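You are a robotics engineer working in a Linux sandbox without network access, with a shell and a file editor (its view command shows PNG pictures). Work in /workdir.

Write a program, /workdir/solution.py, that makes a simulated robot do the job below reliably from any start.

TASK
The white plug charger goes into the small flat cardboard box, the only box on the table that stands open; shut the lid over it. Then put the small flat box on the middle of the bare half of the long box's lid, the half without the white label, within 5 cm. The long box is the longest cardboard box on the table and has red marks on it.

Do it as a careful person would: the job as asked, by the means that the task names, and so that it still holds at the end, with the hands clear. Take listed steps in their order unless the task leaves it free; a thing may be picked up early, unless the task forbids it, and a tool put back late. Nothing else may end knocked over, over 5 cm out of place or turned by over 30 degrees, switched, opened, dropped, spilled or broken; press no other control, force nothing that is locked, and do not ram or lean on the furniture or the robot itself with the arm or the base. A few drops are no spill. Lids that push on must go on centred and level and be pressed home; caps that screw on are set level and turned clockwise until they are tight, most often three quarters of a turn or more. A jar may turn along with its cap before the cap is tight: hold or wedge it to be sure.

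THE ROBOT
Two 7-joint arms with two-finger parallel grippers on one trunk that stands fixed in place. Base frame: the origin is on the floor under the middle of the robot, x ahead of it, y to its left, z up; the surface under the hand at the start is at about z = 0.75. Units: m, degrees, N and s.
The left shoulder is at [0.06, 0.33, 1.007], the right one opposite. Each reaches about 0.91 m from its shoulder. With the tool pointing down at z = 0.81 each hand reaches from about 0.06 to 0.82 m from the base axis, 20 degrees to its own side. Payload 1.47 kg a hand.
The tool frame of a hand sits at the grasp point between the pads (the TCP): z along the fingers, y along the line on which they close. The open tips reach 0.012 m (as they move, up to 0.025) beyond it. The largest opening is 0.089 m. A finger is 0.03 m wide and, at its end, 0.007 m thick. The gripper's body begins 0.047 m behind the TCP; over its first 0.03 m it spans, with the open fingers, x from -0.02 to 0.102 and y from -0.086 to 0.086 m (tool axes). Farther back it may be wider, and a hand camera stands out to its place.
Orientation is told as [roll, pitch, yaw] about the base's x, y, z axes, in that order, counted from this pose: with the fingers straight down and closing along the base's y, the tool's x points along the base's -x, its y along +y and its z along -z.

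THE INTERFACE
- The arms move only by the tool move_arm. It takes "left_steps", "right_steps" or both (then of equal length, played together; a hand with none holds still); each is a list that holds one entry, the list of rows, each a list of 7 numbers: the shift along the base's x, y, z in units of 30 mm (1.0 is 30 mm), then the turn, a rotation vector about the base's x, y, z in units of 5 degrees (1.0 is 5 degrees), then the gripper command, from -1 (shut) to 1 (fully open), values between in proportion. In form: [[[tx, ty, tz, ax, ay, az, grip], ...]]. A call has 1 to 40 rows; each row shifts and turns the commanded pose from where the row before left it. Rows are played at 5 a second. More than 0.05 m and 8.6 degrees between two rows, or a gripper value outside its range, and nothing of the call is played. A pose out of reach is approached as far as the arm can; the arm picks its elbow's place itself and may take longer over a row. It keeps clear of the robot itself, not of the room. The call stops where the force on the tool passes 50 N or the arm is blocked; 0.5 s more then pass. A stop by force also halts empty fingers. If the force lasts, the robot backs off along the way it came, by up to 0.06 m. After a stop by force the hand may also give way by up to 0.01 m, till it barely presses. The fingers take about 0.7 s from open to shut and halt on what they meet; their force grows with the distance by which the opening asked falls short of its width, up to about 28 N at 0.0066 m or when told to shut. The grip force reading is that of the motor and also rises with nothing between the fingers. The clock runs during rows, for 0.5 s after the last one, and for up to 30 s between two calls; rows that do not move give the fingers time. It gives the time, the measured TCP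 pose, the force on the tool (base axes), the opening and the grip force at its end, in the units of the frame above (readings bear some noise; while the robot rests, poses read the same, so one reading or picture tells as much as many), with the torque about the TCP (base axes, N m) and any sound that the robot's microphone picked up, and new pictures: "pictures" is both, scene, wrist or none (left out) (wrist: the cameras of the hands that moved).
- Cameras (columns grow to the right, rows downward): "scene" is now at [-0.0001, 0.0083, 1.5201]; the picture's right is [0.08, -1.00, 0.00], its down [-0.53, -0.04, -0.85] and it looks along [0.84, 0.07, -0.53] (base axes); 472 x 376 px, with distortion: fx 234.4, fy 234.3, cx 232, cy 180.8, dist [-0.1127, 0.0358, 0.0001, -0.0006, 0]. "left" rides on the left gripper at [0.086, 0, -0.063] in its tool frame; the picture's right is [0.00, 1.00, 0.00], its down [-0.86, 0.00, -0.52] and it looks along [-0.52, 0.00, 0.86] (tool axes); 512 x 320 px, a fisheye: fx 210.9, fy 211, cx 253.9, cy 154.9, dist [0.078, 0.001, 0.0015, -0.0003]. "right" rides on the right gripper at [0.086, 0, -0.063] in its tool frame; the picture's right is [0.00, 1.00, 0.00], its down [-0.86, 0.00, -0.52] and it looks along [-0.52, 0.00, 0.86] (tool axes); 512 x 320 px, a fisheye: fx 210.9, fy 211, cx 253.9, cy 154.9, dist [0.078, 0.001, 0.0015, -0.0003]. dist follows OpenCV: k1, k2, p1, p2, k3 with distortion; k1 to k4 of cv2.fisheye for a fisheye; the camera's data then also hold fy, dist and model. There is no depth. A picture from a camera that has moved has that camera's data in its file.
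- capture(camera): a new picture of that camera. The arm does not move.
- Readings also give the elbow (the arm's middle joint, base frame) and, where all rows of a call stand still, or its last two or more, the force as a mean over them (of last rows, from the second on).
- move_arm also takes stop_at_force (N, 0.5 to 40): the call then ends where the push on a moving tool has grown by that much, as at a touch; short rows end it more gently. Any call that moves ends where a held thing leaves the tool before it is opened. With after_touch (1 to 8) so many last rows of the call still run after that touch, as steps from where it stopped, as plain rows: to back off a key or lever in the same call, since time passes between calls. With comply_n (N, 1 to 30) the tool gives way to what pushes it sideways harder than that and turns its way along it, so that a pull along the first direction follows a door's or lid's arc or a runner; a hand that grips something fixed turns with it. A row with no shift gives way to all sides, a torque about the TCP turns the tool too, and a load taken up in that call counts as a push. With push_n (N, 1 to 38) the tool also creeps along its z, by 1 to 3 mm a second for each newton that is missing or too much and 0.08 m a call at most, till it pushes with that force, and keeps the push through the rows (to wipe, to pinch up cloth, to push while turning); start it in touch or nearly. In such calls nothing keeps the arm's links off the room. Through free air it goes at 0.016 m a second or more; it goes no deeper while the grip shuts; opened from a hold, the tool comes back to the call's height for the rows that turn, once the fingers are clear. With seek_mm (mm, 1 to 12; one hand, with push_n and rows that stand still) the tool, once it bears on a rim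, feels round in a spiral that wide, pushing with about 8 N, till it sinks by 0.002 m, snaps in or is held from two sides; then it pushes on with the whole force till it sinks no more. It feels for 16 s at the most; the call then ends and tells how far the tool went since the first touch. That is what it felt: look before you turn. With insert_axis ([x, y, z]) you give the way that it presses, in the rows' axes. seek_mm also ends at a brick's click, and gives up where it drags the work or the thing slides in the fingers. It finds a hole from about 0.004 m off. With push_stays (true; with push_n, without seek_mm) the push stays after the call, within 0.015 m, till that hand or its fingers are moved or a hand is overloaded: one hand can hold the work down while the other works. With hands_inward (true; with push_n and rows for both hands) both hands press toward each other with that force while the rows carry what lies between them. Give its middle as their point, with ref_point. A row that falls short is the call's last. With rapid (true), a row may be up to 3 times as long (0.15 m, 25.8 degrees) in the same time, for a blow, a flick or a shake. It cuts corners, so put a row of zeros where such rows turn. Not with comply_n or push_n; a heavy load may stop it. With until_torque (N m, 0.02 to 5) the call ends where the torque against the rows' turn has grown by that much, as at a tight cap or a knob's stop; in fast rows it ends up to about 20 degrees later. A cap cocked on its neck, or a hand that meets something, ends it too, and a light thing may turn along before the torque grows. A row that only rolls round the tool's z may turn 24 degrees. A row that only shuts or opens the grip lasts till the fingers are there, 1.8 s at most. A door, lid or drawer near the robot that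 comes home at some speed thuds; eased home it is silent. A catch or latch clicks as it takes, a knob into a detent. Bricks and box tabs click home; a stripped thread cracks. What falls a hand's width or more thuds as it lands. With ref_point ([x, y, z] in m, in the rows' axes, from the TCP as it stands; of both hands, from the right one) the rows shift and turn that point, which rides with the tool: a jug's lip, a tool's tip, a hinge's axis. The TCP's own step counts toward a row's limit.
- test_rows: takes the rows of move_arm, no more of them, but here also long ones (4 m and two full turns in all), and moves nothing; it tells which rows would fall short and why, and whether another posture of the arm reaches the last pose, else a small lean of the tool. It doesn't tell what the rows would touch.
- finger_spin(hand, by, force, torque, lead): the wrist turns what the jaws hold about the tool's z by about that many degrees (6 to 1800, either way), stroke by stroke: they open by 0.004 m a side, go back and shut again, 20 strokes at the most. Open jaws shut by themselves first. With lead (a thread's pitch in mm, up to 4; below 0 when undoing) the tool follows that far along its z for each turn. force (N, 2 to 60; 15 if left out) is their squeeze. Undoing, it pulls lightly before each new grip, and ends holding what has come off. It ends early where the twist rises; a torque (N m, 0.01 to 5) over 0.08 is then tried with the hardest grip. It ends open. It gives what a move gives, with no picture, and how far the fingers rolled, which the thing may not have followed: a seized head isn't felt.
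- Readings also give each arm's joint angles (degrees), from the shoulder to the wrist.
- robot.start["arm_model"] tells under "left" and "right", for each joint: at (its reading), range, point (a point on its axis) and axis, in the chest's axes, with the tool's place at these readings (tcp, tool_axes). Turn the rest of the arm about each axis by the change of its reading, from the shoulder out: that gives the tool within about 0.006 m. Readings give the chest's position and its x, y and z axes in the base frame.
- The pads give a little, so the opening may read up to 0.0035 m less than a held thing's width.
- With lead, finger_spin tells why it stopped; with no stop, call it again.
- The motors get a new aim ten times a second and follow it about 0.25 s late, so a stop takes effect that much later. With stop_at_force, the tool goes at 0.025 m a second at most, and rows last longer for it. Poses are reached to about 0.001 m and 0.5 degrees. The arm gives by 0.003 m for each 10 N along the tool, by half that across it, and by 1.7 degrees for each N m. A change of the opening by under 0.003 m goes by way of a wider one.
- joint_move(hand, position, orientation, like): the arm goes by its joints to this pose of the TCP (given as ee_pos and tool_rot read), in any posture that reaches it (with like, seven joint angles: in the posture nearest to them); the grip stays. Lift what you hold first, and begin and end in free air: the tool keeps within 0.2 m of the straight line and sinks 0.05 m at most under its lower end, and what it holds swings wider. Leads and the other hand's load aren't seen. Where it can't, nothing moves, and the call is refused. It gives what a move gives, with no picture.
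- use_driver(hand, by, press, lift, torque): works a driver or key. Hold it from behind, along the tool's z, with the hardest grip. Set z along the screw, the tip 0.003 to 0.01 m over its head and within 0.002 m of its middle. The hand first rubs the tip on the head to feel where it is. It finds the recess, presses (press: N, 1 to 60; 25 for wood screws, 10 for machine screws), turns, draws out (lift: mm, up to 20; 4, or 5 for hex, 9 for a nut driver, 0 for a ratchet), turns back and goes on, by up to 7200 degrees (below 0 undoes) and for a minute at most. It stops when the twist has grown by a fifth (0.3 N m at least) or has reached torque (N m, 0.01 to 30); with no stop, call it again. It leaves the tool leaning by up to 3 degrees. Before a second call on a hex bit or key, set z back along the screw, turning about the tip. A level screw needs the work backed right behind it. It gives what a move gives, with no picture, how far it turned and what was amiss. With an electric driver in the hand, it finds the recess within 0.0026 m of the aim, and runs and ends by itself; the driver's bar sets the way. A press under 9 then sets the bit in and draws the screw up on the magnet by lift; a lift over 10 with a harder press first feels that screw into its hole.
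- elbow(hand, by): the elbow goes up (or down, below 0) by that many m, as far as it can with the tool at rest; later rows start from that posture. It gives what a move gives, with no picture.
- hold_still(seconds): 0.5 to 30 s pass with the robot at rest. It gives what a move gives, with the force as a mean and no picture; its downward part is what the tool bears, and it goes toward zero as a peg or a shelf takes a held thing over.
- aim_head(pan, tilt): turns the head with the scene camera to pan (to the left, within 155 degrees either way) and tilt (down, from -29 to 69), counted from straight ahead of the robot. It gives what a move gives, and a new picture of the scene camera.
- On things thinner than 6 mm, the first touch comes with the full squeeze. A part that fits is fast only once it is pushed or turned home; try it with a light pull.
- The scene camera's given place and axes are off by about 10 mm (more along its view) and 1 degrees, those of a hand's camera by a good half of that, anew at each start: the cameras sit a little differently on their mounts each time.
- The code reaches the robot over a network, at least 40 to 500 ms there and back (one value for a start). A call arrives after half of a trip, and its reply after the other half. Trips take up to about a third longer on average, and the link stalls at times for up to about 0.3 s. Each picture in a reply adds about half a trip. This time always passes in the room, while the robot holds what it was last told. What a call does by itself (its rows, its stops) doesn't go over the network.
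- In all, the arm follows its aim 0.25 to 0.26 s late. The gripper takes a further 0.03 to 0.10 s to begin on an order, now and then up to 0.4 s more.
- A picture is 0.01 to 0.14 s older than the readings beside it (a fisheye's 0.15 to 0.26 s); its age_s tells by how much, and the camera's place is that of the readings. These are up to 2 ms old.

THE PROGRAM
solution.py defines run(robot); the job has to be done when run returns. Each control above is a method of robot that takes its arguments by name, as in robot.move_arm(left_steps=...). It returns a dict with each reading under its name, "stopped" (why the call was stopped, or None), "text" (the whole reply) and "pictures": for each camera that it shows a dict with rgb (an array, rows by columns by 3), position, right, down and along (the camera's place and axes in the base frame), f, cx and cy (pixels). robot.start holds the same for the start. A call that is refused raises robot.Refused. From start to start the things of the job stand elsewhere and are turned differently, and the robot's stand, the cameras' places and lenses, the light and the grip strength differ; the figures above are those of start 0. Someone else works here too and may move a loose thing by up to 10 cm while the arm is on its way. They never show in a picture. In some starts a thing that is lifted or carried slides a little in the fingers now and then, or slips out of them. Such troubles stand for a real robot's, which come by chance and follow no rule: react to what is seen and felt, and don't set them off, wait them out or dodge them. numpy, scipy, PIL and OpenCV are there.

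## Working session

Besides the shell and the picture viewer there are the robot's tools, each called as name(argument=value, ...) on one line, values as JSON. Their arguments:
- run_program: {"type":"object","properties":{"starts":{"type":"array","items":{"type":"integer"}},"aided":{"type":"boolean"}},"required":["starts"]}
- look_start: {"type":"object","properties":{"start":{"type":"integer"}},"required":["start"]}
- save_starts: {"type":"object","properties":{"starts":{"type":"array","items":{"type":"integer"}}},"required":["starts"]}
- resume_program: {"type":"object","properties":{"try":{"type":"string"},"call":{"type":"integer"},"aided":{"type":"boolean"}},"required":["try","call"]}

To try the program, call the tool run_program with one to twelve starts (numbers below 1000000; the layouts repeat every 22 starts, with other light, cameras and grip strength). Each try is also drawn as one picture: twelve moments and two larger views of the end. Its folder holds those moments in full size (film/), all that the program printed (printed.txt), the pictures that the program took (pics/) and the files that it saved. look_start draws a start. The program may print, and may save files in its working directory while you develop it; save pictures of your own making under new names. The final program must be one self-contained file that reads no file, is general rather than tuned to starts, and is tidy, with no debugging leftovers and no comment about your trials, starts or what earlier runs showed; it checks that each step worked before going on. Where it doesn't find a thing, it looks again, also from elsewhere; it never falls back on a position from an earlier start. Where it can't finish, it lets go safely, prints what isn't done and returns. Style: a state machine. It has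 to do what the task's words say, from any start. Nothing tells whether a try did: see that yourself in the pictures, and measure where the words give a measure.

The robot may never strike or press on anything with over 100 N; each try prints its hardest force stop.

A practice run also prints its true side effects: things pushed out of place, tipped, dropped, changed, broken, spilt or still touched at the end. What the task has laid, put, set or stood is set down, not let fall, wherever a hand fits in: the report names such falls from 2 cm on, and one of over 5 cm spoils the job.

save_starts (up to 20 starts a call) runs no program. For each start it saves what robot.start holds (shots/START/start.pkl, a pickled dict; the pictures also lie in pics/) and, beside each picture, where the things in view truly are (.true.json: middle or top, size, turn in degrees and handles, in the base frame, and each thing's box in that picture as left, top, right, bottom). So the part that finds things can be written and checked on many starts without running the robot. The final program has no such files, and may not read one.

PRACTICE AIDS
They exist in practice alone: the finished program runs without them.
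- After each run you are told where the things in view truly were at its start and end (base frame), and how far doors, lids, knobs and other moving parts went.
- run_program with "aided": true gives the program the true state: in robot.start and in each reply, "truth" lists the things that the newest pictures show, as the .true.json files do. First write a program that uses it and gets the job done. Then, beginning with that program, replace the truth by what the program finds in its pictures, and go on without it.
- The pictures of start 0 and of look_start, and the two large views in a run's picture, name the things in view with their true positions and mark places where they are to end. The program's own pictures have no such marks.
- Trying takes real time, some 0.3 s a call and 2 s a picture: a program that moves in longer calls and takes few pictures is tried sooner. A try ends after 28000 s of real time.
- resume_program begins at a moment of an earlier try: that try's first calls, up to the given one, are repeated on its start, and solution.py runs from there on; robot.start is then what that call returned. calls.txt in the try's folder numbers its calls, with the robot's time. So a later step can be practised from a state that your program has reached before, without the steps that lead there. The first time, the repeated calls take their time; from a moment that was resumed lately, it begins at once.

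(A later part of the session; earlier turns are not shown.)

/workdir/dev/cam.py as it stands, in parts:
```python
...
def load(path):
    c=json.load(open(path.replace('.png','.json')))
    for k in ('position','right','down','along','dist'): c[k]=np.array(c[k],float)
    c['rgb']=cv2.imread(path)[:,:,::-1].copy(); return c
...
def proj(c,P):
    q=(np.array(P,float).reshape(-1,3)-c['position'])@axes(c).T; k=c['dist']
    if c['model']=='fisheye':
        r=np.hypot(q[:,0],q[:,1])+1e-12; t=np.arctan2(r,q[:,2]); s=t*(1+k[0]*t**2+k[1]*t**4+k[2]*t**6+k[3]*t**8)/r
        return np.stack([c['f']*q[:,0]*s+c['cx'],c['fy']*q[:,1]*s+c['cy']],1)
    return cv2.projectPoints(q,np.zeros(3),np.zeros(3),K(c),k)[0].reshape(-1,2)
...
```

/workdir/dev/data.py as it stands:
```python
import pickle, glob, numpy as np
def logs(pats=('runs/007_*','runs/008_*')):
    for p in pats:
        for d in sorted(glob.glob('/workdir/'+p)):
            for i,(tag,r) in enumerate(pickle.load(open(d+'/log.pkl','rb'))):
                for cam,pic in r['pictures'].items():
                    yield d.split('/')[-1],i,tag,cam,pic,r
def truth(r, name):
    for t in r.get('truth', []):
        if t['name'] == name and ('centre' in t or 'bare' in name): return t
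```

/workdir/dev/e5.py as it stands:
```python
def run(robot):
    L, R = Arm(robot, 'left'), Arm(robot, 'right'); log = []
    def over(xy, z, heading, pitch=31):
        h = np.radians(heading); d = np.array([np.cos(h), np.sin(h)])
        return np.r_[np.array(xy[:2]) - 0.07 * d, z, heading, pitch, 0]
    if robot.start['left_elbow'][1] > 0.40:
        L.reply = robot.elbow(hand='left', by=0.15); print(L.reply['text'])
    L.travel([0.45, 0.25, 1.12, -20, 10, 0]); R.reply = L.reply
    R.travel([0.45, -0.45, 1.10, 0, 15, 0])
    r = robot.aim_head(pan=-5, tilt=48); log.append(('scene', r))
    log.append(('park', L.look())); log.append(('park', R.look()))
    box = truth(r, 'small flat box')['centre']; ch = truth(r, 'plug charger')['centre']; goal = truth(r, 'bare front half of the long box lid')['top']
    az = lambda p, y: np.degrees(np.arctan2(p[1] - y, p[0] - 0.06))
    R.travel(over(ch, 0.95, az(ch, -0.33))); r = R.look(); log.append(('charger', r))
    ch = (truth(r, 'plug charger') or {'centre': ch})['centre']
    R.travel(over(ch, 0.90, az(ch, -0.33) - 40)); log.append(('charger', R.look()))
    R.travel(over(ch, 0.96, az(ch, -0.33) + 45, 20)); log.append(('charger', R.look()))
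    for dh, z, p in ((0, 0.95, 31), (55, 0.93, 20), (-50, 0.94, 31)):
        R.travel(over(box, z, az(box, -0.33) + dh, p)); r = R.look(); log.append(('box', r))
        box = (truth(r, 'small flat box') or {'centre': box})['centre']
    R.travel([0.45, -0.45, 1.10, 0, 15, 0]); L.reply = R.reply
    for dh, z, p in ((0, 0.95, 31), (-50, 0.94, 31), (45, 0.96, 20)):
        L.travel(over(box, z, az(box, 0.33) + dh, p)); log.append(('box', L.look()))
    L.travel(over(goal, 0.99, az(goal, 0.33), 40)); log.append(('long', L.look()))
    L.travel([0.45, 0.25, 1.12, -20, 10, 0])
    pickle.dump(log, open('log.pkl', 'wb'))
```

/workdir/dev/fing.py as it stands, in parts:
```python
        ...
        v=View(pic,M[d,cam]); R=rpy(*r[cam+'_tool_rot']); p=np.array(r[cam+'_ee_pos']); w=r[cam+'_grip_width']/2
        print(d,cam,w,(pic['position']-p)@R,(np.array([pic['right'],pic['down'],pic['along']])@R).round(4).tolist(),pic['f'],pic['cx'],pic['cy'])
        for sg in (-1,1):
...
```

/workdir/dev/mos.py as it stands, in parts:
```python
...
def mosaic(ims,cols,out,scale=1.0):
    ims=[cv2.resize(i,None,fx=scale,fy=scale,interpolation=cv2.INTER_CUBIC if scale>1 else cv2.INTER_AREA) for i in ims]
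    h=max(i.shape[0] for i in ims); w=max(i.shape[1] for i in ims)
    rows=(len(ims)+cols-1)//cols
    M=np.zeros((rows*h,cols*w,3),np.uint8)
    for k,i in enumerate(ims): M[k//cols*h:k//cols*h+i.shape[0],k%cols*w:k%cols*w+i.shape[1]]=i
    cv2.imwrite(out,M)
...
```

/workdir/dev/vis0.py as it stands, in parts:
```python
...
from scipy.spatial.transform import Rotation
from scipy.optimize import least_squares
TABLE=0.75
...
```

View /tmp/a.png

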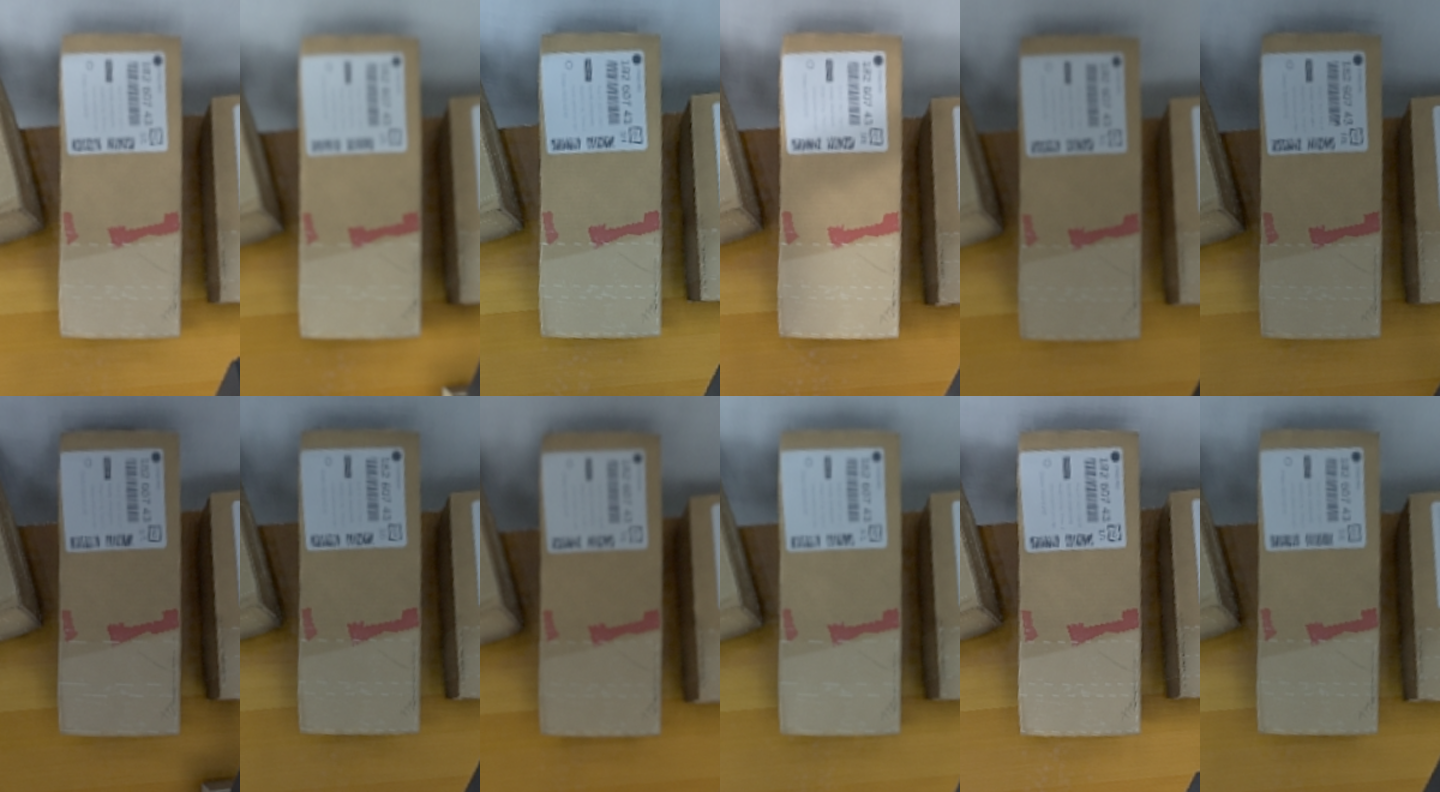

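```bash
cd /workdir; cat > dev/seg.py <<'E'
import sys; sys.path.insert(0,'/workdir/dev')
from data import *; from mos import mosaic; import cam as C, cv2
np.set_printoptions(precision=2,suppress=True,linewidth=200)
D,M,P=pickle.load(open('/workdir/dev/ba.pkl','rb'))
from vis0 import View, spin
ims=[]
G=np.array([[x,y,0.75] for x in np.arange(0.35,0.8,0.03) for y in np.arange(-0.45,0.26,0.03)])
for d,i,tag,cam,pic,r in logs():
    if tag in('long','scene') or i==3 or i==9:
        rgb=pic['rgb'].astype(np.float32); soft=np.log(cv2.GaussianBlur(rgb,(0,0),0.7)+6); tint=soft[...,1:]-soft[...,:1]
        uv=C.proj(pic,G).round().astype(int); ok=(uv>=0).all(1)&(uv[:,0]<rgb.shape[1])&(uv[:,1]<rgb.shape[0]); t=tint[uv[ok,1],uv[ok,0]]; m=np.median(t,0)
        if tag!='long': print(d[4:],tag[:3],m,np.percentile(t-m,[10,85],axis=0).T.ravel(),end=' | ' if i!=9 else '\n')
        if d[-1] in '1279' and len(ims)<16:
            t=tint-m; im=np.dstack([np.clip(t[...,1]/1.0,0,1),np.clip(t[...,0]/0.3,0,1),np.clip(-t[...,0]/0.2,0,1)]); ims.append((im*255).astype(np.uint8)[:320])
mosaic(ims,4,'/tmp/a.png',0.9)
E
python3 dev/seg.py
```

```text
start3 sce [-0.33 -1.3 ] [-0.06  0.03 -0.12  0.09] | start3 cha [-0.27 -1.24] [-0.08  0.25 -0.22  1.08] | start3 box [-0.32 -1.25] [-0.05  0.03 -0.17  0.19]
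start7 sce [-0.31 -1.3 ] [-0.03  0.04 -0.08  0.1 ] | start7 cha [-0.31 -1.25] [-0.06  0.13 -0.33  0.74] | start7 box [-0.31 -1.29] [-0.05  0.06 -0.2   0.57]
start0 sce [-0.28 -1.17] [-0.04  0.04 -0.12  0.08] | start0 cha [-0.17 -0.48] [-0.12  0.32 -0.79  0.74] | start0 box [-0.24 -1.12] [-0.04  0.24 -0.21  0.98]
start1 sce [-0.29 -1.19] [-0.06  0.05 -0.1   0.1 ] | start1 cha [-0.27 -1.22] [-0.07  0.26 -0.21  1.03] | start1 box [-0.31 -1.24] [-0.08  0.04 -0.12  0.18]
start10 sce [-0.34 -1.29] [-0.04  0.04 -0.1   0.08] | start10 cha [-0.29 -1.15] [-0.06  0.17 -0.3   0.87] | start10 box [-0.31 -1.23] [-0.04  0.08 -0.22  0.52]
start2 sce [-0.27 -1.17] [-0.04  0.05 -0.1   0.09] | start2 cha [-0.25 -1.11] [-0.05  0.21 -0.29  0.9 ] | start2 box [-0.28 -1.22] [-0.06  0.13 -0.18  0.79]
start29 sce [-0.29 -1.19] [-0.04  0.04 -0.11  0.08] | start29 cha [-0.26 -1.12] [-0.05  0.14 -0.31  0.78] | start29 box [-0.3  -1.17] [-0.05  0.06 -0.22  0.56]
start4 sce [-0.33 -1.24] [-0.05  0.04 -0.1   0.08] | start4 cha [-0.36 -1.3 ] [-0.05  0.13 -0.18  0.74] | start4 box [-0.29 -1.19] [-0.04  0.04 -0.15  0.12]
start5 sce [-0.33 -1.31] [-0.04  0.04 -0.1   0.09] | start5 cha [-0.28 -1.18] [-0.06  0.24 -0.3   1.04] | start5 box [-0.32 -1.29] [-0.05  0.09 -0.17  0.59]
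start6 sce [-0.26 -1.15] [-0.04  0.06 -0.13  0.09] | start6 cha [-0.24 -1.04] [-0.07  0.31 -0.32  1.19] | start6 box [-0.28 -1.2 ] [-0.04  0.06 -0.15  0.66]
start8 sce [-0.25 -1.09] [-0.05  0.04 -0.1   0.11] | start8 cha [-0.24 -0.77] [-0.09  0.29 -0.56  0.86] | start8 box [-0.31 -1.22] [-0.05  0.08 -0.17  0.68]
start9 sce [-0.27 -1.13] [-0.04  0.04 -0.11  0.07] | start9 cha [-0.27 -1.13] [-0.06  0.19 -0.21  0.86] | start9 box [-0.27 -1.16] [-0.04  0.04 -0.17  0.15]
```

View /tmp/a.png

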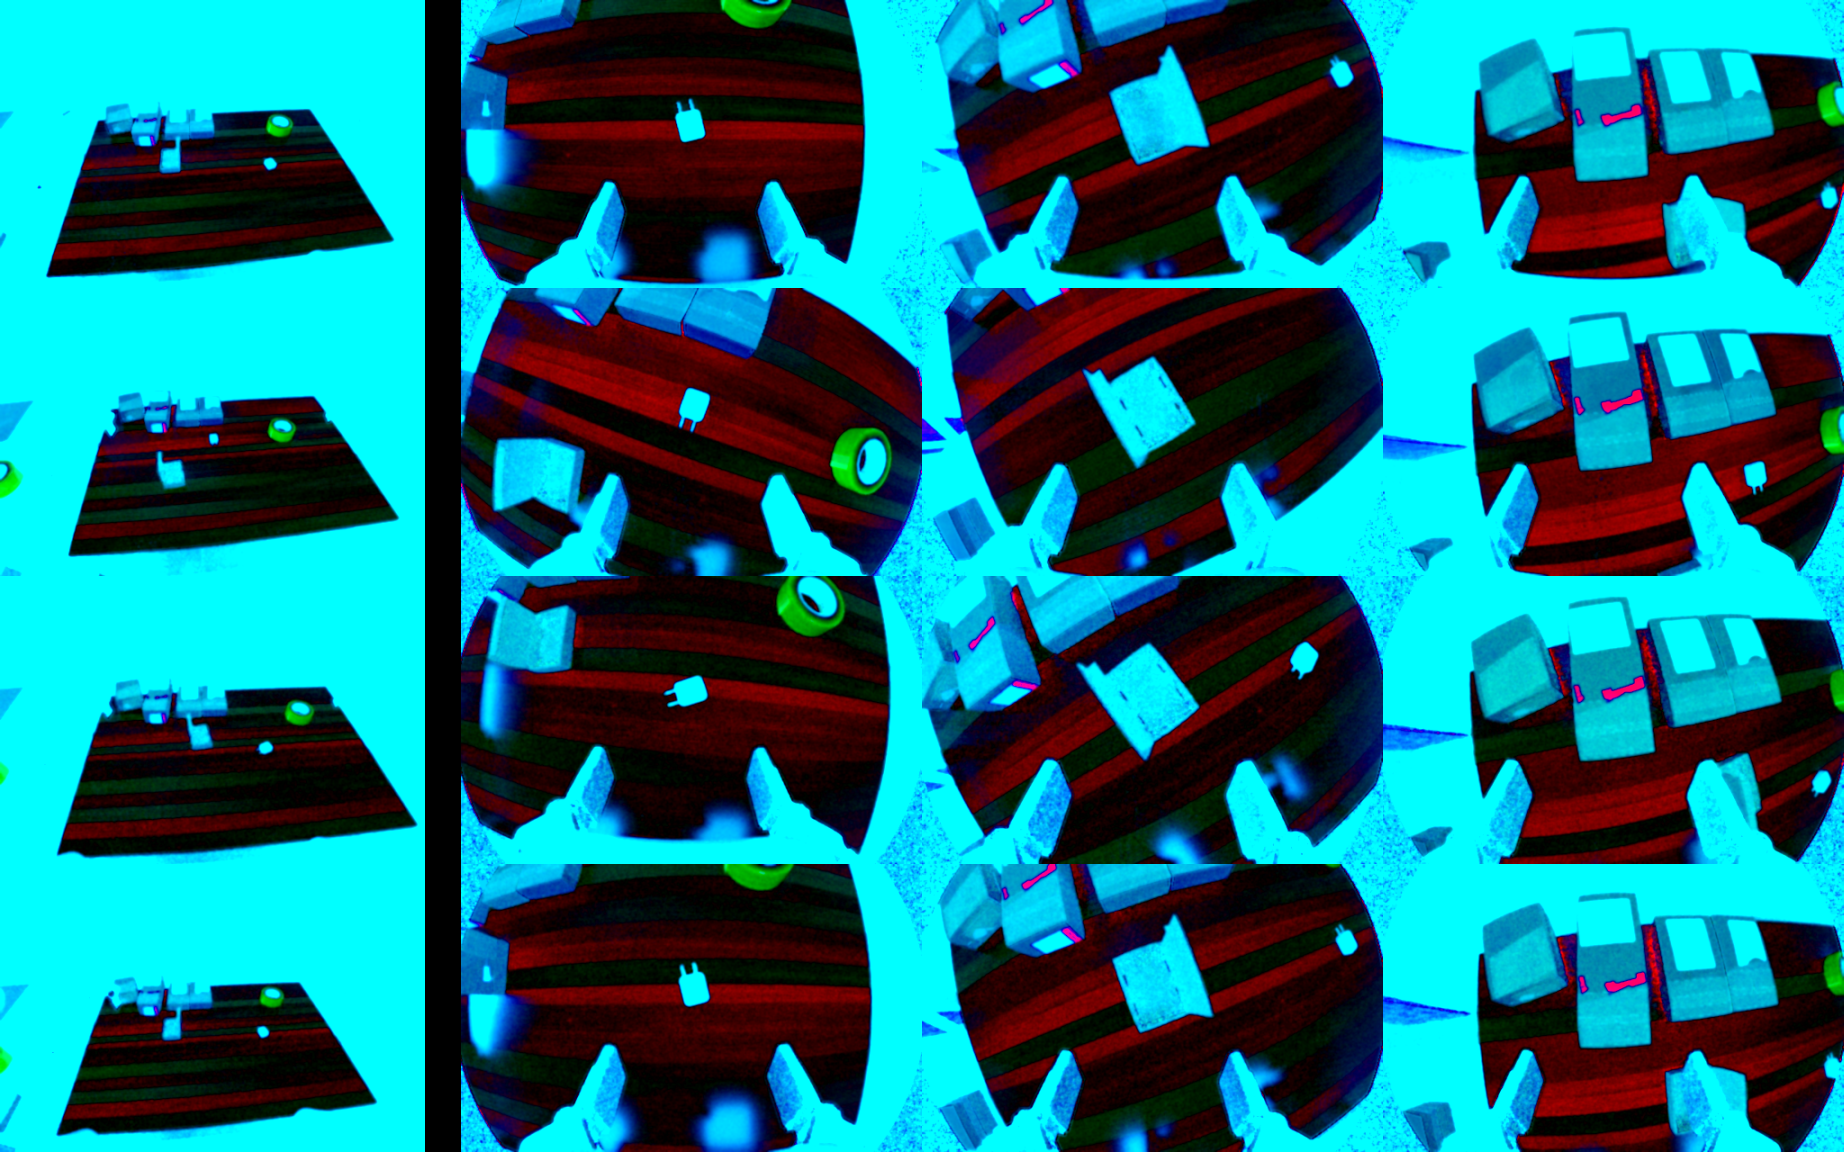

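```bash
cd /workdir; cat > src/a_vision.py <<'E'
"""Pack the charger into the small flat box, shut its lid and set the box on the long box.

Lengths are in m and angles in degrees, in the robot's base frame.
A thing's state is (x, y, z of its underside, yaw, lid angle).
A hand's pose is (x, y, z, heading, pitch): the hand camera's side faces the heading, the jaws
close across it, and with a positive pitch the fingers point down and along the heading.
"""
import itertools
from collections import Counter, namedtuple

import cv2
import numpy as np
from scipy import ndimage
from scipy.optimize import least_squares
from scipy.spatial import cKDTree
from scipy.spatial.transform import Rotation

TABLE = 0.75


# ---------------------------------------------------------------- geometry

def wrap(angle):
    return (angle + 180) % 360 - 180


def turned(points, angle, plane=(0, 1)):
    """Turn points by an angle, or by as many angles, from one axis toward another."""
    i, j = plane
    cos, sin = np.cos(np.radians(angle)), np.sin(np.radians(angle))
    out = np.asarray(points, float) + np.zeros(np.shape(angle) + (1,))
    out[..., i], out[..., j] = cos * out[..., i] - sin * out[..., j], sin * out[..., i] + cos * out[..., j]
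    return out


def product(*values):
    return np.array(list(itertools.product(*values)), float)


def lattice(x, y, z):
    """Weights that blend a cuboid's eight corners into points at these fractions of its sides."""
    fractions = product(x, y, z)[:, None]
    return np.where(product((0, 1), (0, 1), (0, 1)), fractions, 1 - fractions).prod(2)


# ---------------------------------------------------------------- pictures

class View:
    """A picture with its lens, and with the bare wooden table told apart from all else."""

    def __init__(self, picture, mount=np.zeros(6)):
        self.lens = picture
        axes = np.array([picture["right"], picture["down"], picture["along"]])
        self.position = picture["position"] + mount[:3] @ axes
        self.axes = Rotation.from_rotvec(mount[3:], degrees=True).as_matrix().T @ axes
        rgb = picture["rgb"].astype(np.float32)
        self.yellow = rgb[..., 0] - rgb[..., 2]
        level = np.log(cv2.GaussianBlur(rgb, (0, 0), 0.7) + 6)
        tint = level[..., 1:] - level[..., :1]
        tint -= np.median(tint[tint[..., 1] <= max(-0.7, tint[..., 1].min())], axis=0)
        self.bright, self.green, self.pale = level[..., 2], tint[..., 0], tint[..., 1]
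        bare = ndimage.binary_opening((self.pale < 0.4) & (np.abs(self.green) < 0.14))
        inward, outward = ndimage.distance_transform_edt(~bare), ndimage.distance_transform_edt(bare)
        self.depth = np.where(bare, 0.5 - outward, inward - 0.5).astype(np.float32)

    def project(self, points):
        x, y, z = np.moveaxis((points - self.position) @ self.axes.T, -1, 0)
        k = self.lens["dist"]
        radius = np.hypot(x, y) + 1e-9
        if self.lens["model"] == "fisheye":
            angle = np.arctan2(radius, z)
            terms = (k[3], k[2], k[1], k[0], 1)
        else:
            angle = radius / np.maximum(z, 0.01)
            terms = (k[4], k[1], k[0], 1)
        scale = angle * np.polyval(terms, angle ** 2) / radius
        return np.stack([self.lens["f"] * x * scale + self.lens["cx"],
                         self.lens["fy"] * y * scale + self.lens["cy"]], -1)

    @staticmethod
    def sample(image, pixels, outside=0.0):
        return ndimage.map_coordinates(image, [pixels[..., 1], pixels[..., 0]], order=1, cval=outside)

    def at(self, image, points):
        return self.sample(image, self.project(points))

    def cover(self, points):
        """How deep, in m, points lie within whatever hides the table; negative over bare table."""
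        pixels = self.sample(self.depth, self.project(points), outside=99.0)
        return pixels * np.linalg.norm(points - self.position, axis=-1) / self.lens["f"]

    def outline(self, corners, parts):
        """Sample the joint silhouette of convex parts: blends of their corners, and outward normals."""
        along = corners.mean(0) - self.position
        along /= np.linalg.norm(along)
        right = np.cross(self.axes[1], along)
        local = (corners - self.position) @ np.array([right, np.cross(along, right), along]).T
        flat = (local[:, :2] / local[:, 2:]).astype(np.float32)
        hulls = [part[cv2.convexHull(flat[part], returnPoints=False).ravel()] for part in parts]
        pixels, unit = self.project(corners), np.eye(len(corners))
        blends, onward, owner = [], [], []
        for index, hull in enumerate(hulls):
            for i, j in zip(hull, np.roll(hull, -1)):
                count = max(1, round(np.linalg.norm(pixels[i] - pixels[j]) / 2))
                blends += [unit[i] + (unit[j] - unit[i]) * (n + 0.5) / count for n in range(count)]
                onward += [corners[j] - corners[i]] * count
                owner += [index] * count
        blends = np.array(blends)
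        spots = (lambda p: p[:, :2] / p[:, 2:])(blends @ local)
        points = blends @ corners
        keep = self.sample(np.ones_like(self.depth), self.project(points)) > 0
        for index, hull in enumerate(hulls):
            inside = [cv2.pointPolygonTest(flat[hull], tuple(spot), True) for spot in spots]
            keep &= (np.array(inside) < -2 / self.lens["f"]) | (np.array(owner) == index)
        tangent = self.project(points + 0.01 * np.array(onward)) - self.project(points)
        tangent /= np.linalg.norm(tangent, axis=1, keepdims=True) + 1e-12
        return blends[keep], (tangent[:, ::-1] * [1, -1])[keep]

    def edges(self, pixels, normals, reach):
        """Along each normal, the offset of the sharpest step onto the table, and whether it is a clear one."""
        offsets = np.arange(-reach - 2, reach + 2.01, 0.5)
        profile = self.sample(self.yellow, pixels[:, None] + offsets[:, None] * normals[:, None], np.nan)
        step = np.nan_to_num(profile[:, 6:] + profile[:, 5:-1] - profile[:, 1:-5] - profile[:, :-6])
        rows, peak = np.arange(len(step)), step[:, 1:-1].argmax(1) + 1
        before, top, after = (step[rows, peak + n] for n in (-1, 0, 1))
        fine = np.clip((before - after) / np.minimum(before - 2 * top + after, -1e-6), -2, 2) / 4
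        return offsets[peak + 3] + fine, top > 0.5 * np.fmax(profile[rows, peak + 6], 20)


# ---------------------------------------------------------------- shapes

class Shape:
    """A thing made of convex parts, each of them the hull of a few cuboids."""

    spacing = 0.02
    slack = np.array([0.02, 0.02, 1e-5, 20, 1e-3])

    def __init__(self, *parts):
        self.model = np.vstack([product(*cuboid) for part in parts for cuboid in part])
        self.parts = np.split(np.arange(len(self.model)), np.cumsum([8 * len(part) for part in parts])[:-1])
        ends, ribs = (0, 1), []
        for cuboid in self.model.reshape(-1, 8, 3):
            x, y, z = [(np.arange(n) + 0.5) / n for n in np.round(np.ptp(cuboid, axis=0) / self.spacing)]
            ribs.append(np.vstack([lattice(*sides) for sides in ((x, ends, ends), (ends, y, ends), (ends, ends, z))
                                   if min(map(len, sides))]))
        self.ribs = block_diag(*ribs)

    def local(self, states):
        return self.model

    def place(self, points, states):
        return turned(points, states[..., None, 3]) + states[..., None, :3]

    def corners(self, states):
        return self.place(self.local(states), states)

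    def likeness(self, view, states):
        """What the colours add to a match."""
        return 0.0

    def match(self, view, states, tolerance):
        """Reward the edges that run along the table's border, and punish those that lie on bare table."""
        cover = view.cover(self.ribs @ self.corners(states)) / tolerance
        return (np.exp(-cover ** 2) - 3 * np.clip(-cover - 1, 0, 1)).mean(-1) + self.likeness(view, states)

    def search(self, view, states, spread, tolerance):
        """Improve the best of these states by ever smaller random steps; return them, the best first."""
        random = np.random.default_rng(0)
        score = np.concatenate([self.match(view, some, tolerance) for some in np.array_split(states, 20)])
        states = states[np.argsort(-score)[:40]]
        for shrink in (1, 0.7, 0.5, 0.35):
            trials = states[:, None] + shrink * spread * random.normal(size=(len(states), 24, len(spread)))
            trials[:, 0] = states
            score = self.match(view, trials, max(shrink * tolerance, self.blur(view, states[0])))
            states = trials[np.arange(len(states)), score.argmax(1)]
        return states[np.argsort(-score.max(1))]

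    def blur(self, view, state):
        return 1.5 * np.linalg.norm(self.corners(state).mean(0) - view.position) / view.lens["f"]

    def fit(self, view, state):
        """Draw the silhouette onto the picture's edges; return the state and the share that they confirm."""
        change = np.zeros(len(state))
        for reach in (6, 3, 2):
            corners = self.corners(state + change * self.slack)
            blends, normals = view.outline(corners, self.parts)
            pixels = view.project(blends @ corners)
            offsets, clear = view.edges(pixels, normals, reach)
            if clear.sum() < 15:
                return state, 0.0
            targets = pixels + offsets[:, None] * normals

            def misses(change):
                pixels = view.project(blends @ self.corners(state + change * self.slack))
                return np.r_[((pixels - targets) * normals).sum(1)[clear], change]

            result = least_squares(misses, change, loss="soft_l1", f_scale=0.5, max_nfev=12, x_scale="jac")
            change = result.x
        return state + change * self.slack, np.sum(np.abs(result.fun[:clear.sum()]) < 1.2) / len(clear)


class Charger(Shape):
    """The white plug charger, with its prongs toward +x."""

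    name = "charger"
    spacing = 0.012

    def __init__(self):
        super().__init__([((-0.0317, 0.0124), (-0.0139, 0.0139), (0.0046, 0.0205)),
                          ((-0.0271, 0.0078), (-0.0185, 0.0185), (0.0046, 0.0205)),
                          ((-0.0271, 0.0078), (-0.0139, 0.0139), (0.0, 0.0251))],
                         [((0.0104, 0.0303), (0.0071, 0.0119), (0.0096, 0.0144))],
                         [((0.0104, 0.0303), (-0.0119, -0.0071), (0.0096, 0.0144))])

    def likeness(self, view, states):
        top = self.place(product((-0.02, 0.0), (-0.007, 0.007), (0.022,)), states)
        return np.minimum(view.at(view.pale, top).mean(-1) - 1.1, 0)


class SmallBox(Shape):
    """The small flat box: long along x and hinged at +y, with a tuck flap on its lid."""

    name = "small box"
    hinge = np.array([0, 0.0393, 0.0329])
    slack = np.array([0.02, 0.02, 1e-5, 20, 10])

    def __init__(self):
        super().__init__([((-0.0577, 0.0577), (-0.0414, 0.0414), (0.0, 0.0318))],
                         [((-0.0583, 0.0583), (-0.0816, 0.0), (-0.001, 0.001))],
                         [((-0.0485, 0.0485), (-0.0773, -0.0753), (-0.0154, 0.0))])

    def local(self, states):
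        lid = turned(self.model[8:], -states[..., None, 4], (1, 2)) + self.hinge
        return np.concatenate([np.broadcast_to(self.model[:8], lid.shape[:-2] + (8, 3)), lid], -2)

    def likeness(self, view, states):
        top = self.place(product((-0.035, 0, 0.035), (-0.02, 0.02), (0.03,)), states)
        return np.minimum(np.median(view.at(view.pale, top), axis=-1) - 0.45, 0)


class LongBox(Shape):
    """The long box, with its white label toward +x and red marks across its lid."""

    name = "long box"
    length, height = 0.254, 0.081

    def __init__(self):
        super().__init__([((-self.length / 2, self.length / 2), (-0.0505, 0.0505), (0.0, self.height))])

    def likeness(self, view, states):
        def lid(image, *x):
            return view.at(image, self.place(product(x, (-0.03, -0.015, 0, 0.015, 0.03), (self.height,)), states))

        label = lid(view.pale, 0.04, 0.07, 0.1).mean(-1) - lid(view.pale, -0.1, -0.07, 0.0).mean(-1)
        marks = lid(view.green, -0.1, -0.07, 0.0).mean(-1) - lid(view.green, -0.045, -0.037, -0.029).min(-1)
        return np.clip(label, 0, 0.5) + np.clip(marks, 0, 0.3)


class Fingers(Shape):
    """The open fingers as their own hand's camera sees them; the state is that camera's offset on its mount."""

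    spacing = 0.008
    slack = np.array([0.01, 0.01, 0.02, 0.3, 0.3, 0.3])

    def __init__(self, view, position, rotation, width):
        pads = [[((-0.015, 0.015), (side * (width / 2 + 0.001), side * (width / 2 + 0.007)), (-0.026, 0.0105))]
                for side in (-1, 1)]
        backs = [[((-0.008, 0.008), (side * (width / 2 + 0.005), side * (width / 2 + 0.012)), (-0.026, 0.001))]
                 for side in (-1, 1)]
        super().__init__(*pads, *backs)
        self.view = view
        self.seen = (self.model @ rotation.T + position - view.position) @ view.axes.T

    def corners(self, states):
        turn = Rotation.from_rotvec(states[..., 3:].reshape(-1, 3), degrees=True).as_matrix()
        seen = (self.seen - states[..., None, :3]) @ turn.reshape(states.shape[:-1] + (3, 3))
        return seen @ self.view.axes + self.view.position
E
sed -i 's/^from scipy.optimize/from scipy.linalg import block_diag\nfrom scipy.optimize/' src/a_vision.py
cat > dev/tcal.py <<'E'
import sys,time; sys.path.insert(0,'/workdir/dev'); sys.path.insert(0,'/workdir/src')
from data import *; from a_vision import *; from mos import mosaic; from base import rpy
np.set_printoptions(precision=1,suppress=True,linewidth=200)
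def draw(v,sh,st,s=3,pad=20):
    c=sh.corners(st); W,n=v.outline(c,sh.parts); uv=v.project(W@c); lo=np.maximum(uv.min(0).astype(int)-pad,0); hi=uv.max(0).astype(int)+pad
    im=v.lens['rgb'][lo[1]:hi[1],lo[0]:hi[0],::-1]; im=cv2.resize((255*(im/255)**0.6).astype(np.uint8),None,fx=s,fy=s,interpolation=cv2.INTER_CUBIC)
    for q in (uv-lo+0.5)*s-0.5: cv2.circle(im,(int(round(q[0])),int(round(q[1]))),1,(0,255,0),-1)
    return im
def calibrate(pic,r,cam):
    v=View(pic); f=Fingers(v,np.array(r[cam+'_ee_pos']),rpy(*r[cam+'_tool_rot']),r[cam+'_grip_width'])
    g=np.arange(-0.015,0.016,0.003)
    st=f.search(v,product(g,g,np.arange(-0.03,0.031,0.005),[0],[0],[0]),np.array([.002,.002,.003,0,0,0]),0.003)[0]
    m,s=f.fit(v,st); return m,s,v,f
if __name__=='__main__':
    D,M,P=pickle.load(open('/workdir/dev/ba.pkl','rb')); E=[]; ims=[]; out={}
    for d,i,tag,cam,pic,r in logs():
        if tag=='box':
            t=time.time(); m,s,v,f=calibrate(pic,r,cam); out[d,i]=m
            ref=M[d,cam]*[1,1,1,57.3,57.3,57.3]; e=(m-ref)*[1000,1000,1000,1,1,1]; E.append(np.r_[e,s*100])
            if i in(6,): print(d,cam,m*[1000,1000,1000,1,1,1],e,'%.2f %.1fs'%(s,time.time()-t))
            if i==6 and len(ims)<4: ims.append(draw(v,f,m,3))
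    E=np.array(E); print(E.mean(0),E.std(0),E.min(0),E.max(0)); mosaic(ims,2,'/tmp/a.png'); pickle.dump(out,open('/workdir/dev/cal.pkl','wb'))
E
python3 dev/tcal.py
```

```text
007_start3 right [ 0.  -9.6 -1.9 -1.3 -0.1 -0.4] [-0.2 -4.  -0.1 -1.8 -0.2 -0.2] 0.60 0.2s
007_start7 right [-1.3 -2.2 -8.5 -0.4  0.1  0. ] [ 0.5  0.5 -0.9  0.3 -0.4  0.3] 0.57 0.2s
008_start0 right [ 0.7  7.4 -3.4 -0.2 -0.2 -0.2] [-1.3 -0.5 -1.3 -0.3  0.1 -0.1] 0.58 0.2s
008_start1 right [-4.  -5.4 -7.  -0.5 -0.  -0.3] [ 0.5 -2.3 -0.5 -0.7 -0.1 -0.8] 0.61 0.2s
008_start10 right [-3.  -5.5 -0.4 -0.7  0.1  0.4] [ 2.9 -1.4 -0.1 -0.4 -0.8 -0.1] 0.56 0.2s
008_start2 right [  6.7   3.6 -10.   -0.3  -0.1  -0.2] [-0.5 -2.3 -0.5 -0.5 -0.1 -0.3] 0.58 0.2s
008_start29 right [-3.8  0.9 -0.8 -0.2  0.1  0.2] [-0.1  0.2 -1.  -0.   0.1 -0. ] 0.59 0.2s
008_start4 right [ 1.4  0.4 -4.8 -0.3  0.   0. ] [-0.2 -1.3 -1.1 -0.4 -0.3 -0.1] 0.52 0.2s
008_start5 right [ 2.7  1.3 -2.4 -0.6 -0.  -0.5] [-0.3 -1.5 -0.3 -0.5  0.1  0.1] 0.58 0.2s
008_start6 right [  0.4  -1.7 -10.6  -0.1  -0.   -0.1] [-0.1 -2.8 -0.4 -0.5 -0.  -0.2] 0.56 0.2s
008_start8 right [-1.8 -3.  -3.6 -0.6  0.4  0.3] [ 2.5 -1.5 -0.1 -0.5 -0.6  0.3] 0.58 0.2s
008_start9 right [ -1.2   1.4 -23.7  -0.2  -0.    0. ] [ 1.  -1.2 -1.  -0.2 -0.1 -0.5] 0.56 0.2s
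[ 0.1 -1.2 -0.  -0.4 -0.1 -0.2 54.7] [1.1 1.4 1.9 0.5 0.3 0.3 7.3] [-2.7 -4.  -1.6 -2.  -0.8 -1.  34. ] [ 2.9  3.5  8.2  0.7  0.9  0.5 63.6]
```

View /tmp/a.png

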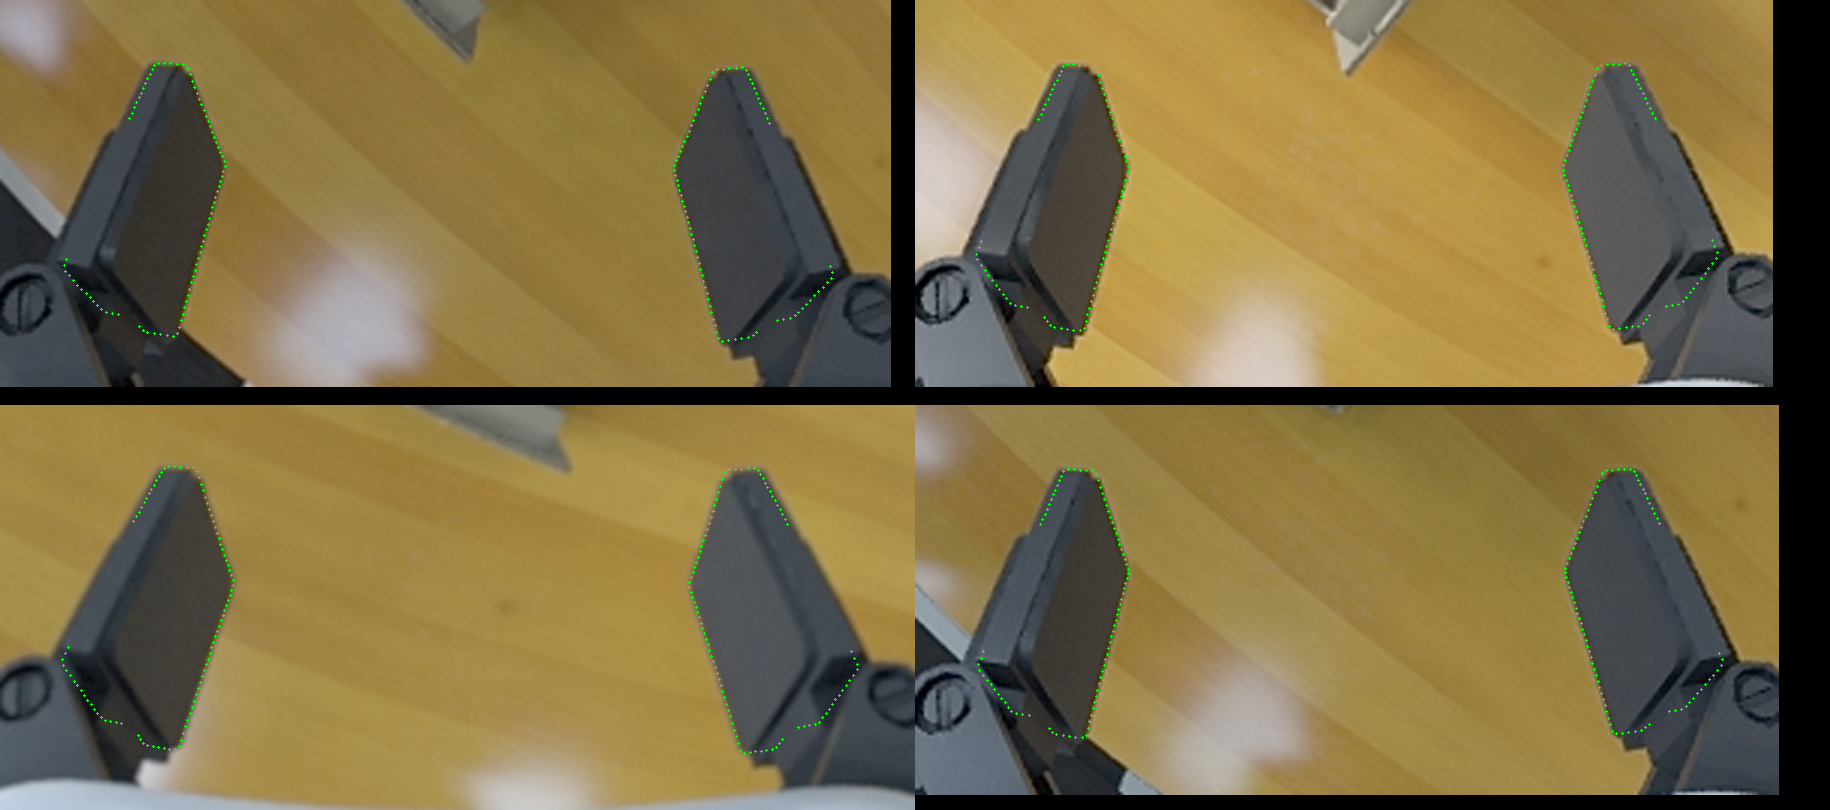

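```bash
cd /workdir; cat > dev/fing3.py <<'E'
from tcal import *
D,M,P=pickle.load(open('/workdir/dev/ba.pkl','rb'))
V=[(View(pic,M[d,cam]*[1,1,1,57.3,57.3,57.3]),rpy(*r[cam+'_tool_rot']),np.array(r[cam+'_ee_pos']),r[cam+'_grip_width']/2) for d,i,tag,cam,pic,r in logs() if tag=='box']
d0=np.array([15,-15,1,7,10.5,9.5,-3.])
def fing(d,R,p,w):
    d=d/1000
    return np.vstack([product((d[1],d[0]),(s*(w+d[2]),s*(w+d[3])),(-0.026,d[4])) for s in(-1,1)]+[product((d[1]+.002,d[0]),(s*(w+.0068),s*(w+d[5])),(-0.026,d[6])) for s in(-1,1)])@R.T+p
parts=np.split(np.arange(32),4); d=d0.copy()
for reach in (4,3,2,2):
    obs=[]
    for v,R,p,w in V:
        c=fing(d,R,p,w); W,n=v.outline(c,parts); uv=v.project(W@c); off,g=v.edges(uv,n,reach); g&=((W@c-p)@R)[:,2]>-0.024; obs.append((W[g],n[g],(uv+n*off[:,None])[g]))
    res=lambda d: np.concatenate([((v.project(W@fing(d,R,p,w))-t)*n).sum(1) for (v,R,p,w),(W,n,t) in zip(V,obs)]+[(d-d0)*3])
    r=least_squares(res,d,loss='soft_l1',f_scale=0.5); d=r.x; print(d.round(2).tolist(),np.median(np.abs(r.fun)),len(r.fun)/len(V))
E
cd dev; python3 fing3.py
```

```text
[7.82, -24.31, 4.44, 12.71, 16.78, 13.8, 1.1] 1.047303685949033 165.48611111111111
[7.48, -24.48, 4.54, 13.03, 17.01, 14.35, -3.02] 1.008777792322567 153.11111111111111
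[7.06, -25.01, 4.78, 13.41, 17.43, 14.47, -3.01] 1.0433677736499063 177.51388888888889
[8.02, -23.72, 4.21, 12.73, 16.46, 14.0, -2.99] 1.003180208169276 151.04166666666666
```

```bash
cd /workdir/dev; sed -i 's/\[(d-d0)\*3\]/[(d-d0)*[1e3,3,3,3,3,3,3]]/; s/loss=.soft_l1.,f_scale=0.5/loss="linear"/' fing3.py; python3 fing3.py
```

```text
[15.0, -15.05, 0.29, 7.43, 9.65, 8.48, -4.29] 1.212405697703597 165.48611111111111
[15.0, -14.8, 0.17, 7.54, 9.52, 8.61, -2.87] 1.1944082569378556 151.25
[15.0, -14.74, 0.15, 7.54, 9.52, 8.59, -3.02] 1.1837421569961792 152.75
[15.0, -14.74, 0.15, 7.54, 9.51, 8.6, -3.0] 1.1821643370814936 148.66666666666666
```

```bash
cd /workdir; python3 - <<'E'
import re
s=open('src/a_vision.py').read()
a=s.index('        pads = [['); b=s.index('        self.view = view')
s=s[:a]+'''        super().__init__(*([((-0.0148, 0.015), (side * width / 2, side * (width / 2 + 0.0075)), (-0.026, 0.0097))]
                           for side in (-1, 1)))
'''+s[b:]
open('src/a_vision.py','w').write(s)
E
cat > dev/tfind.py <<'E'
from tcal import *
np.set_printoptions(precision=2)
cal=pickle.load(open('/workdir/dev/cal.pkl','rb'))
SH={'box':SmallBox(),'charger':Charger(),'long':LongBox()}; NM={'box':'small flat box','charger':'plug charger','long':'long box'}
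def near(v,sh,guess,lids):
    g=np.arange(-0.13,0.131,0.01); xy=product(g,g,[0])+guess[:3]; xy=xy[v.cover(xy+[0,0,0.02])>0]
    st=np.array([np.r_[p,q] for p in xy for q in product(np.arange(0,360,15),lids)])
    best=sh.search(v,st,np.array([.006,.006,0,6,0]),0.01)
    return sh.fit(v,best[0])+(sh.match(v,best[0],0.003),)
E={k:[] for k in SH}; ims=[]; rng=np.random.default_rng(1)
for d,i,tag,cam,pic,r in logs():
    if tag in SH:
        t=truth(r,NM[tag]); T=np.array([*t['centre'][:2],0.75,t['yaw']+(90 if tag=='long' else 0),95 if tag=='box' else 0])
        v=View(pic,cal[d,6 if cam=='right' else 9]); t0=time.time()
        st,s,m=near(v,SH[tag],T+np.r_[rng.uniform(-.07,.07,2),0,0,0],[95,50,0] if tag=='box' else [0])
        e=st-T; e[3]=wrap(e[3]); e[:2]=turned(e[:2],-r[cam+'_tool_rot'][2])*1000; e=np.r_[e[[0,1,3,4]],s,m,time.time()-t0]; E[tag].append(e)
        if np.abs(e[:3]).max()>4 or s<0.5 and tag!='long': print(d,i,tag,e); ims.append(draw(v,SH[tag],st,2))
for k,e in E.items(): e=np.array(e); print(k,'\n',e.mean(0),'\n',e.std(0),'\n',e.min(0),'\n',e.max(0))
if ims: mosaic(ims[:12],4,'/tmp/a.png')
E
cd dev; python3 tcal.py | tail -1; python3 tfind.py
```

```text
[-0.2  3.2 -0.5  1.8  0.  -0.2 69. ] [1.4 1.7 0.6 0.8 0.4 0.3 6.3] [-3.1 -0.5 -1.9 -0.  -1.  -0.8 47.2] [ 3.2  6.   1.1  3.5  1.   0.3 76.6]
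007_start3 3 charger [-7.51 -1.27 -0.04  0.    1.    0.44  0.17]
007_start3 4 charger [-5.92 -0.75 -0.01  0.    1.    0.46  0.18]
007_start3 5 charger [-7.36 -1.53  0.34  0.    1.    0.45  0.12]
007_start3 6 box [  9.91 -17.57 179.04 -95.     0.     0.35   0.36]Traceback (most recent call last):
  File "/workdir/dev/tfind.py", line 17, in <module>
    if np.abs(e[:3]).max()>4 or s<0.5 and tag!='long': print(d,i,tag,e); ims.append(draw(v,SH[tag],st,2))
                                                                                    ~~~~^^^^^^^^^^^^^^^^
  File "/workdir/dev/tcal.py", line 5, in draw
    c=sh.corners(st); W,n=v.outline(c,sh.parts); uv=v.project(W@c); lo=np.maximum(uv.min(0).astype(int)-pad,0); hi=uv.max(0).astype(int)+pad
                                                                                  ~~~~~~^^^
    return umr_minimum(a, axis, None, out, keepdims, initial, where)
ValueError: zero-size array to reduction operation minimum which has no identity
```

```bash
cd /workdir; python3 - <<'E'
s=open('src/a_vision.py').read()
a=s.index('class Fingers')
s=s[:a]+'''class Fingers(Shape):
    """The pads of an open gripper; the state is how far they seem shifted from where the arm holds them."""

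    spacing = 0.008
    slack = np.full(3, 0.02)

    def __init__(self, position, rotation, width):
        super().__init__(*([((-0.0148, 0.015), (side * width / 2, side * (width / 2 + 0.0075)), (-0.026, 0.0097))]
                           for side in (-1, 1)))
        self.model = self.model @ rotation.T + position

    def corners(self, states):
        return self.model + states[..., None, :]
'''
s=s.replace('''mount=np.zeros(6)):
        self.lens = picture
        axes = np.array([picture["right"], picture["down"], picture["along"]])
        self.position = picture["position"] + mount[:3] @ axes
        self.axes = Rotation.from_rotvec(mount[3:], degrees=True).as_matrix().T @ axes
''','''offset=np.zeros(3)):
        self.lens = picture
        self.axes = np.array([picture["right"], picture["down"], picture["along"]])
        self.position = picture["position"] + offset @ self.axes
''')
s=s.replace('''        for index, hull in enumerate(hulls):
            inside = [cv2.pointPolygonTest(flat[hull], tuple(spot), True) for spot in spots]
            keep &= (np.array(inside) < -2 / self.lens["f"]) | (np.array(owner) == index)
''','''        for hull in hulls:
            keep &= [cv2.pointPolygonTest(flat[hull], tuple(spot), True) < 0.1 / self.lens["f"] for spot in spots]
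''').replace('blends, onward, owner = [], [], []','blends, onward = [], []').replace('        for index, hull in enumerate(hulls):\n            for i, j','        for hull in hulls:\n            for i, j').replace('                owner += [index] * count\n','')
open('src/a_vision.py','w').write(s)
s=open('dev/tcal.py').read()
a=s.index('def calibrate'); b=s.index('if __name__')
s=s[:a]+'''def calibrate(pic,r,cam):
    v=View(pic); f=Fingers(np.array(r[cam+'_ee_pos']),rpy(*r[cam+'_tool_rot']),r[cam+'_grip_width'])
    g=np.arange(-0.015,0.016,0.003)
    st=f.search(v,product(g,g,np.arange(-0.03,0.031,0.005))@v.axes,np.full(3,.002),0.003)[0]
    m,s=f.fit(v,st); return -v.axes@m,s,v,f
'''+s[b:].replace("ref=M[d,cam]*[1,1,1,57.3,57.3,57.3]; e=(m-ref)*[1000,1000,1000,1,1,1]","e=(m-M[d,cam][:3])*1000").replace("m*[1000,1000,1000,1,1,1]","m*1000").replace("draw(v,f,m,3)","draw(v,f,-m@v.axes,3)")
open('dev/tcal.py','w').write(s)
s=open('dev/tfind.py').read()
a=s.index('    st=np.array([np.r_'); b=s.index('E={k')
s=s[:a]+'''    out=[]
    for lid in lids:
        st=np.array([np.r_[p,q,lid] for p in xy for q in np.arange(0,360,15)])
        best=sh.search(v,st,np.array([.006,.006,0,6,0]),0.01)
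        out.append(sh.fit(v,best[0])+(sh.match(v,best[0],0.003),))
    return max(out,key=lambda o:o[1])
'''+s[b:]
open('dev/tfind.py','w').write(s)
E
cd dev; python3 tcal.py | tail -1; python3 tfind.py | tail -40
```

```text
[ 0.2 -0.   0.9 64.4] [1.2 0.8 0.4 7.2] [-2.2 -1.7 -0.1 40.2] [ 3.   2.1  1.9 78. ]
008_start4 9 box [ 4.05  0.27 -0.45 -1.15  0.93  0.43  0.72]
box 
 [ 0.58 -0.38 -0.36 -0.27  0.93  0.4   0.8 ] 
 [1.09 1.   0.33 0.4  0.02 0.02 0.1 ] 
 [-1.4  -2.21 -1.   -1.39  0.87  0.35  0.63] 
 [4.05 2.54 0.43 0.78 0.98 0.45 1.13]
charger 
 [ 0.42 -0.79 -0.06  0.    1.    0.44  0.16] 
 [0.8  1.02 0.4  0.   0.   0.02 0.02] 
 [-1.7  -2.77 -1.11  0.    0.99  0.41  0.11] 
 [2.05 1.41 0.66 0.   1.   0.49 0.21]
long 
 [ 0.54  0.65 -1.08  0.    0.41  1.02  0.55] 
 [0.92 1.17 0.26 0.   0.02 0.02 0.06] 
 [-0.92 -0.97 -1.45  0.    0.36  0.99  0.46] 
 [ 2.53  2.93 -0.75  0.    0.43  1.08  0.63]
```

```bash
cd /workdir; cat > dev/tscene.py <<'E'
from tcal import *
np.set_printoptions(precision=2)
SH={'box':SmallBox(),'charger':Charger(),'long':LongBox()}; NM={'box':'small flat box','charger':'plug charger','long':'long box'}
for d,i,tag,cam,pic,r in logs():
    if tag=='scene':
        v=View(pic); line=d[4:]
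        xy=product(np.arange(0.3,1.05,0.0125),np.arange(-0.7,0.45,0.0125),[0.75]); c=v.cover(xy+[0,0,0.015]); xy=xy[(c>0)&(c<0.07)]
        for k,sh in SH.items():
            t=truth(r,NM[k]); T=np.array([*t['centre'][:2],0.75,t['yaw']+(90 if k=='long' else 0),95 if k=='box' else 0]); t0=time.time()
            st=np.array([np.r_[p,q,T[4]] for p in xy for q in np.arange(0,360,30 if k=='charger' else 15)])
            sc=np.concatenate([sh.match(v,s,0.012) for s in np.array_split(st,20)]); o=np.argsort(-sc)
            far=np.linalg.norm(st[:,:2]-T[:2],axis=1)>0.07; j=np.argmax(np.where(far,sc,-9))
            b=sh.search(v,st,np.array([.006,.006,0,6,0]),0.012)[0]; e=b-T
            line+=' | %s %4.0f %4.0f %4.0f  %.2f vs %.2f at %.2f %.2f %.1fs'%(k[:3],e[0]*1000,e[1]*1000,wrap(e[3]),sc[~far].max(),sc[j],*st[j,:2],time.time()-t0)
        print(line)
E
cd dev; python3 tscene.py
```

```text
Traceback (most recent call last):
  File "/workdir/dev/tscene.py", line 9, in <module>
    t=truth(r,NM[k]); T=np.array([*t['centre'][:2],0.75,t['yaw']+(90 if k=='long' else 0),95 if k=='box' else 0]); t0=time.time()
                                   ~^^^^^^^^^^
TypeError: 'NoneType' object is not subscriptable
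```

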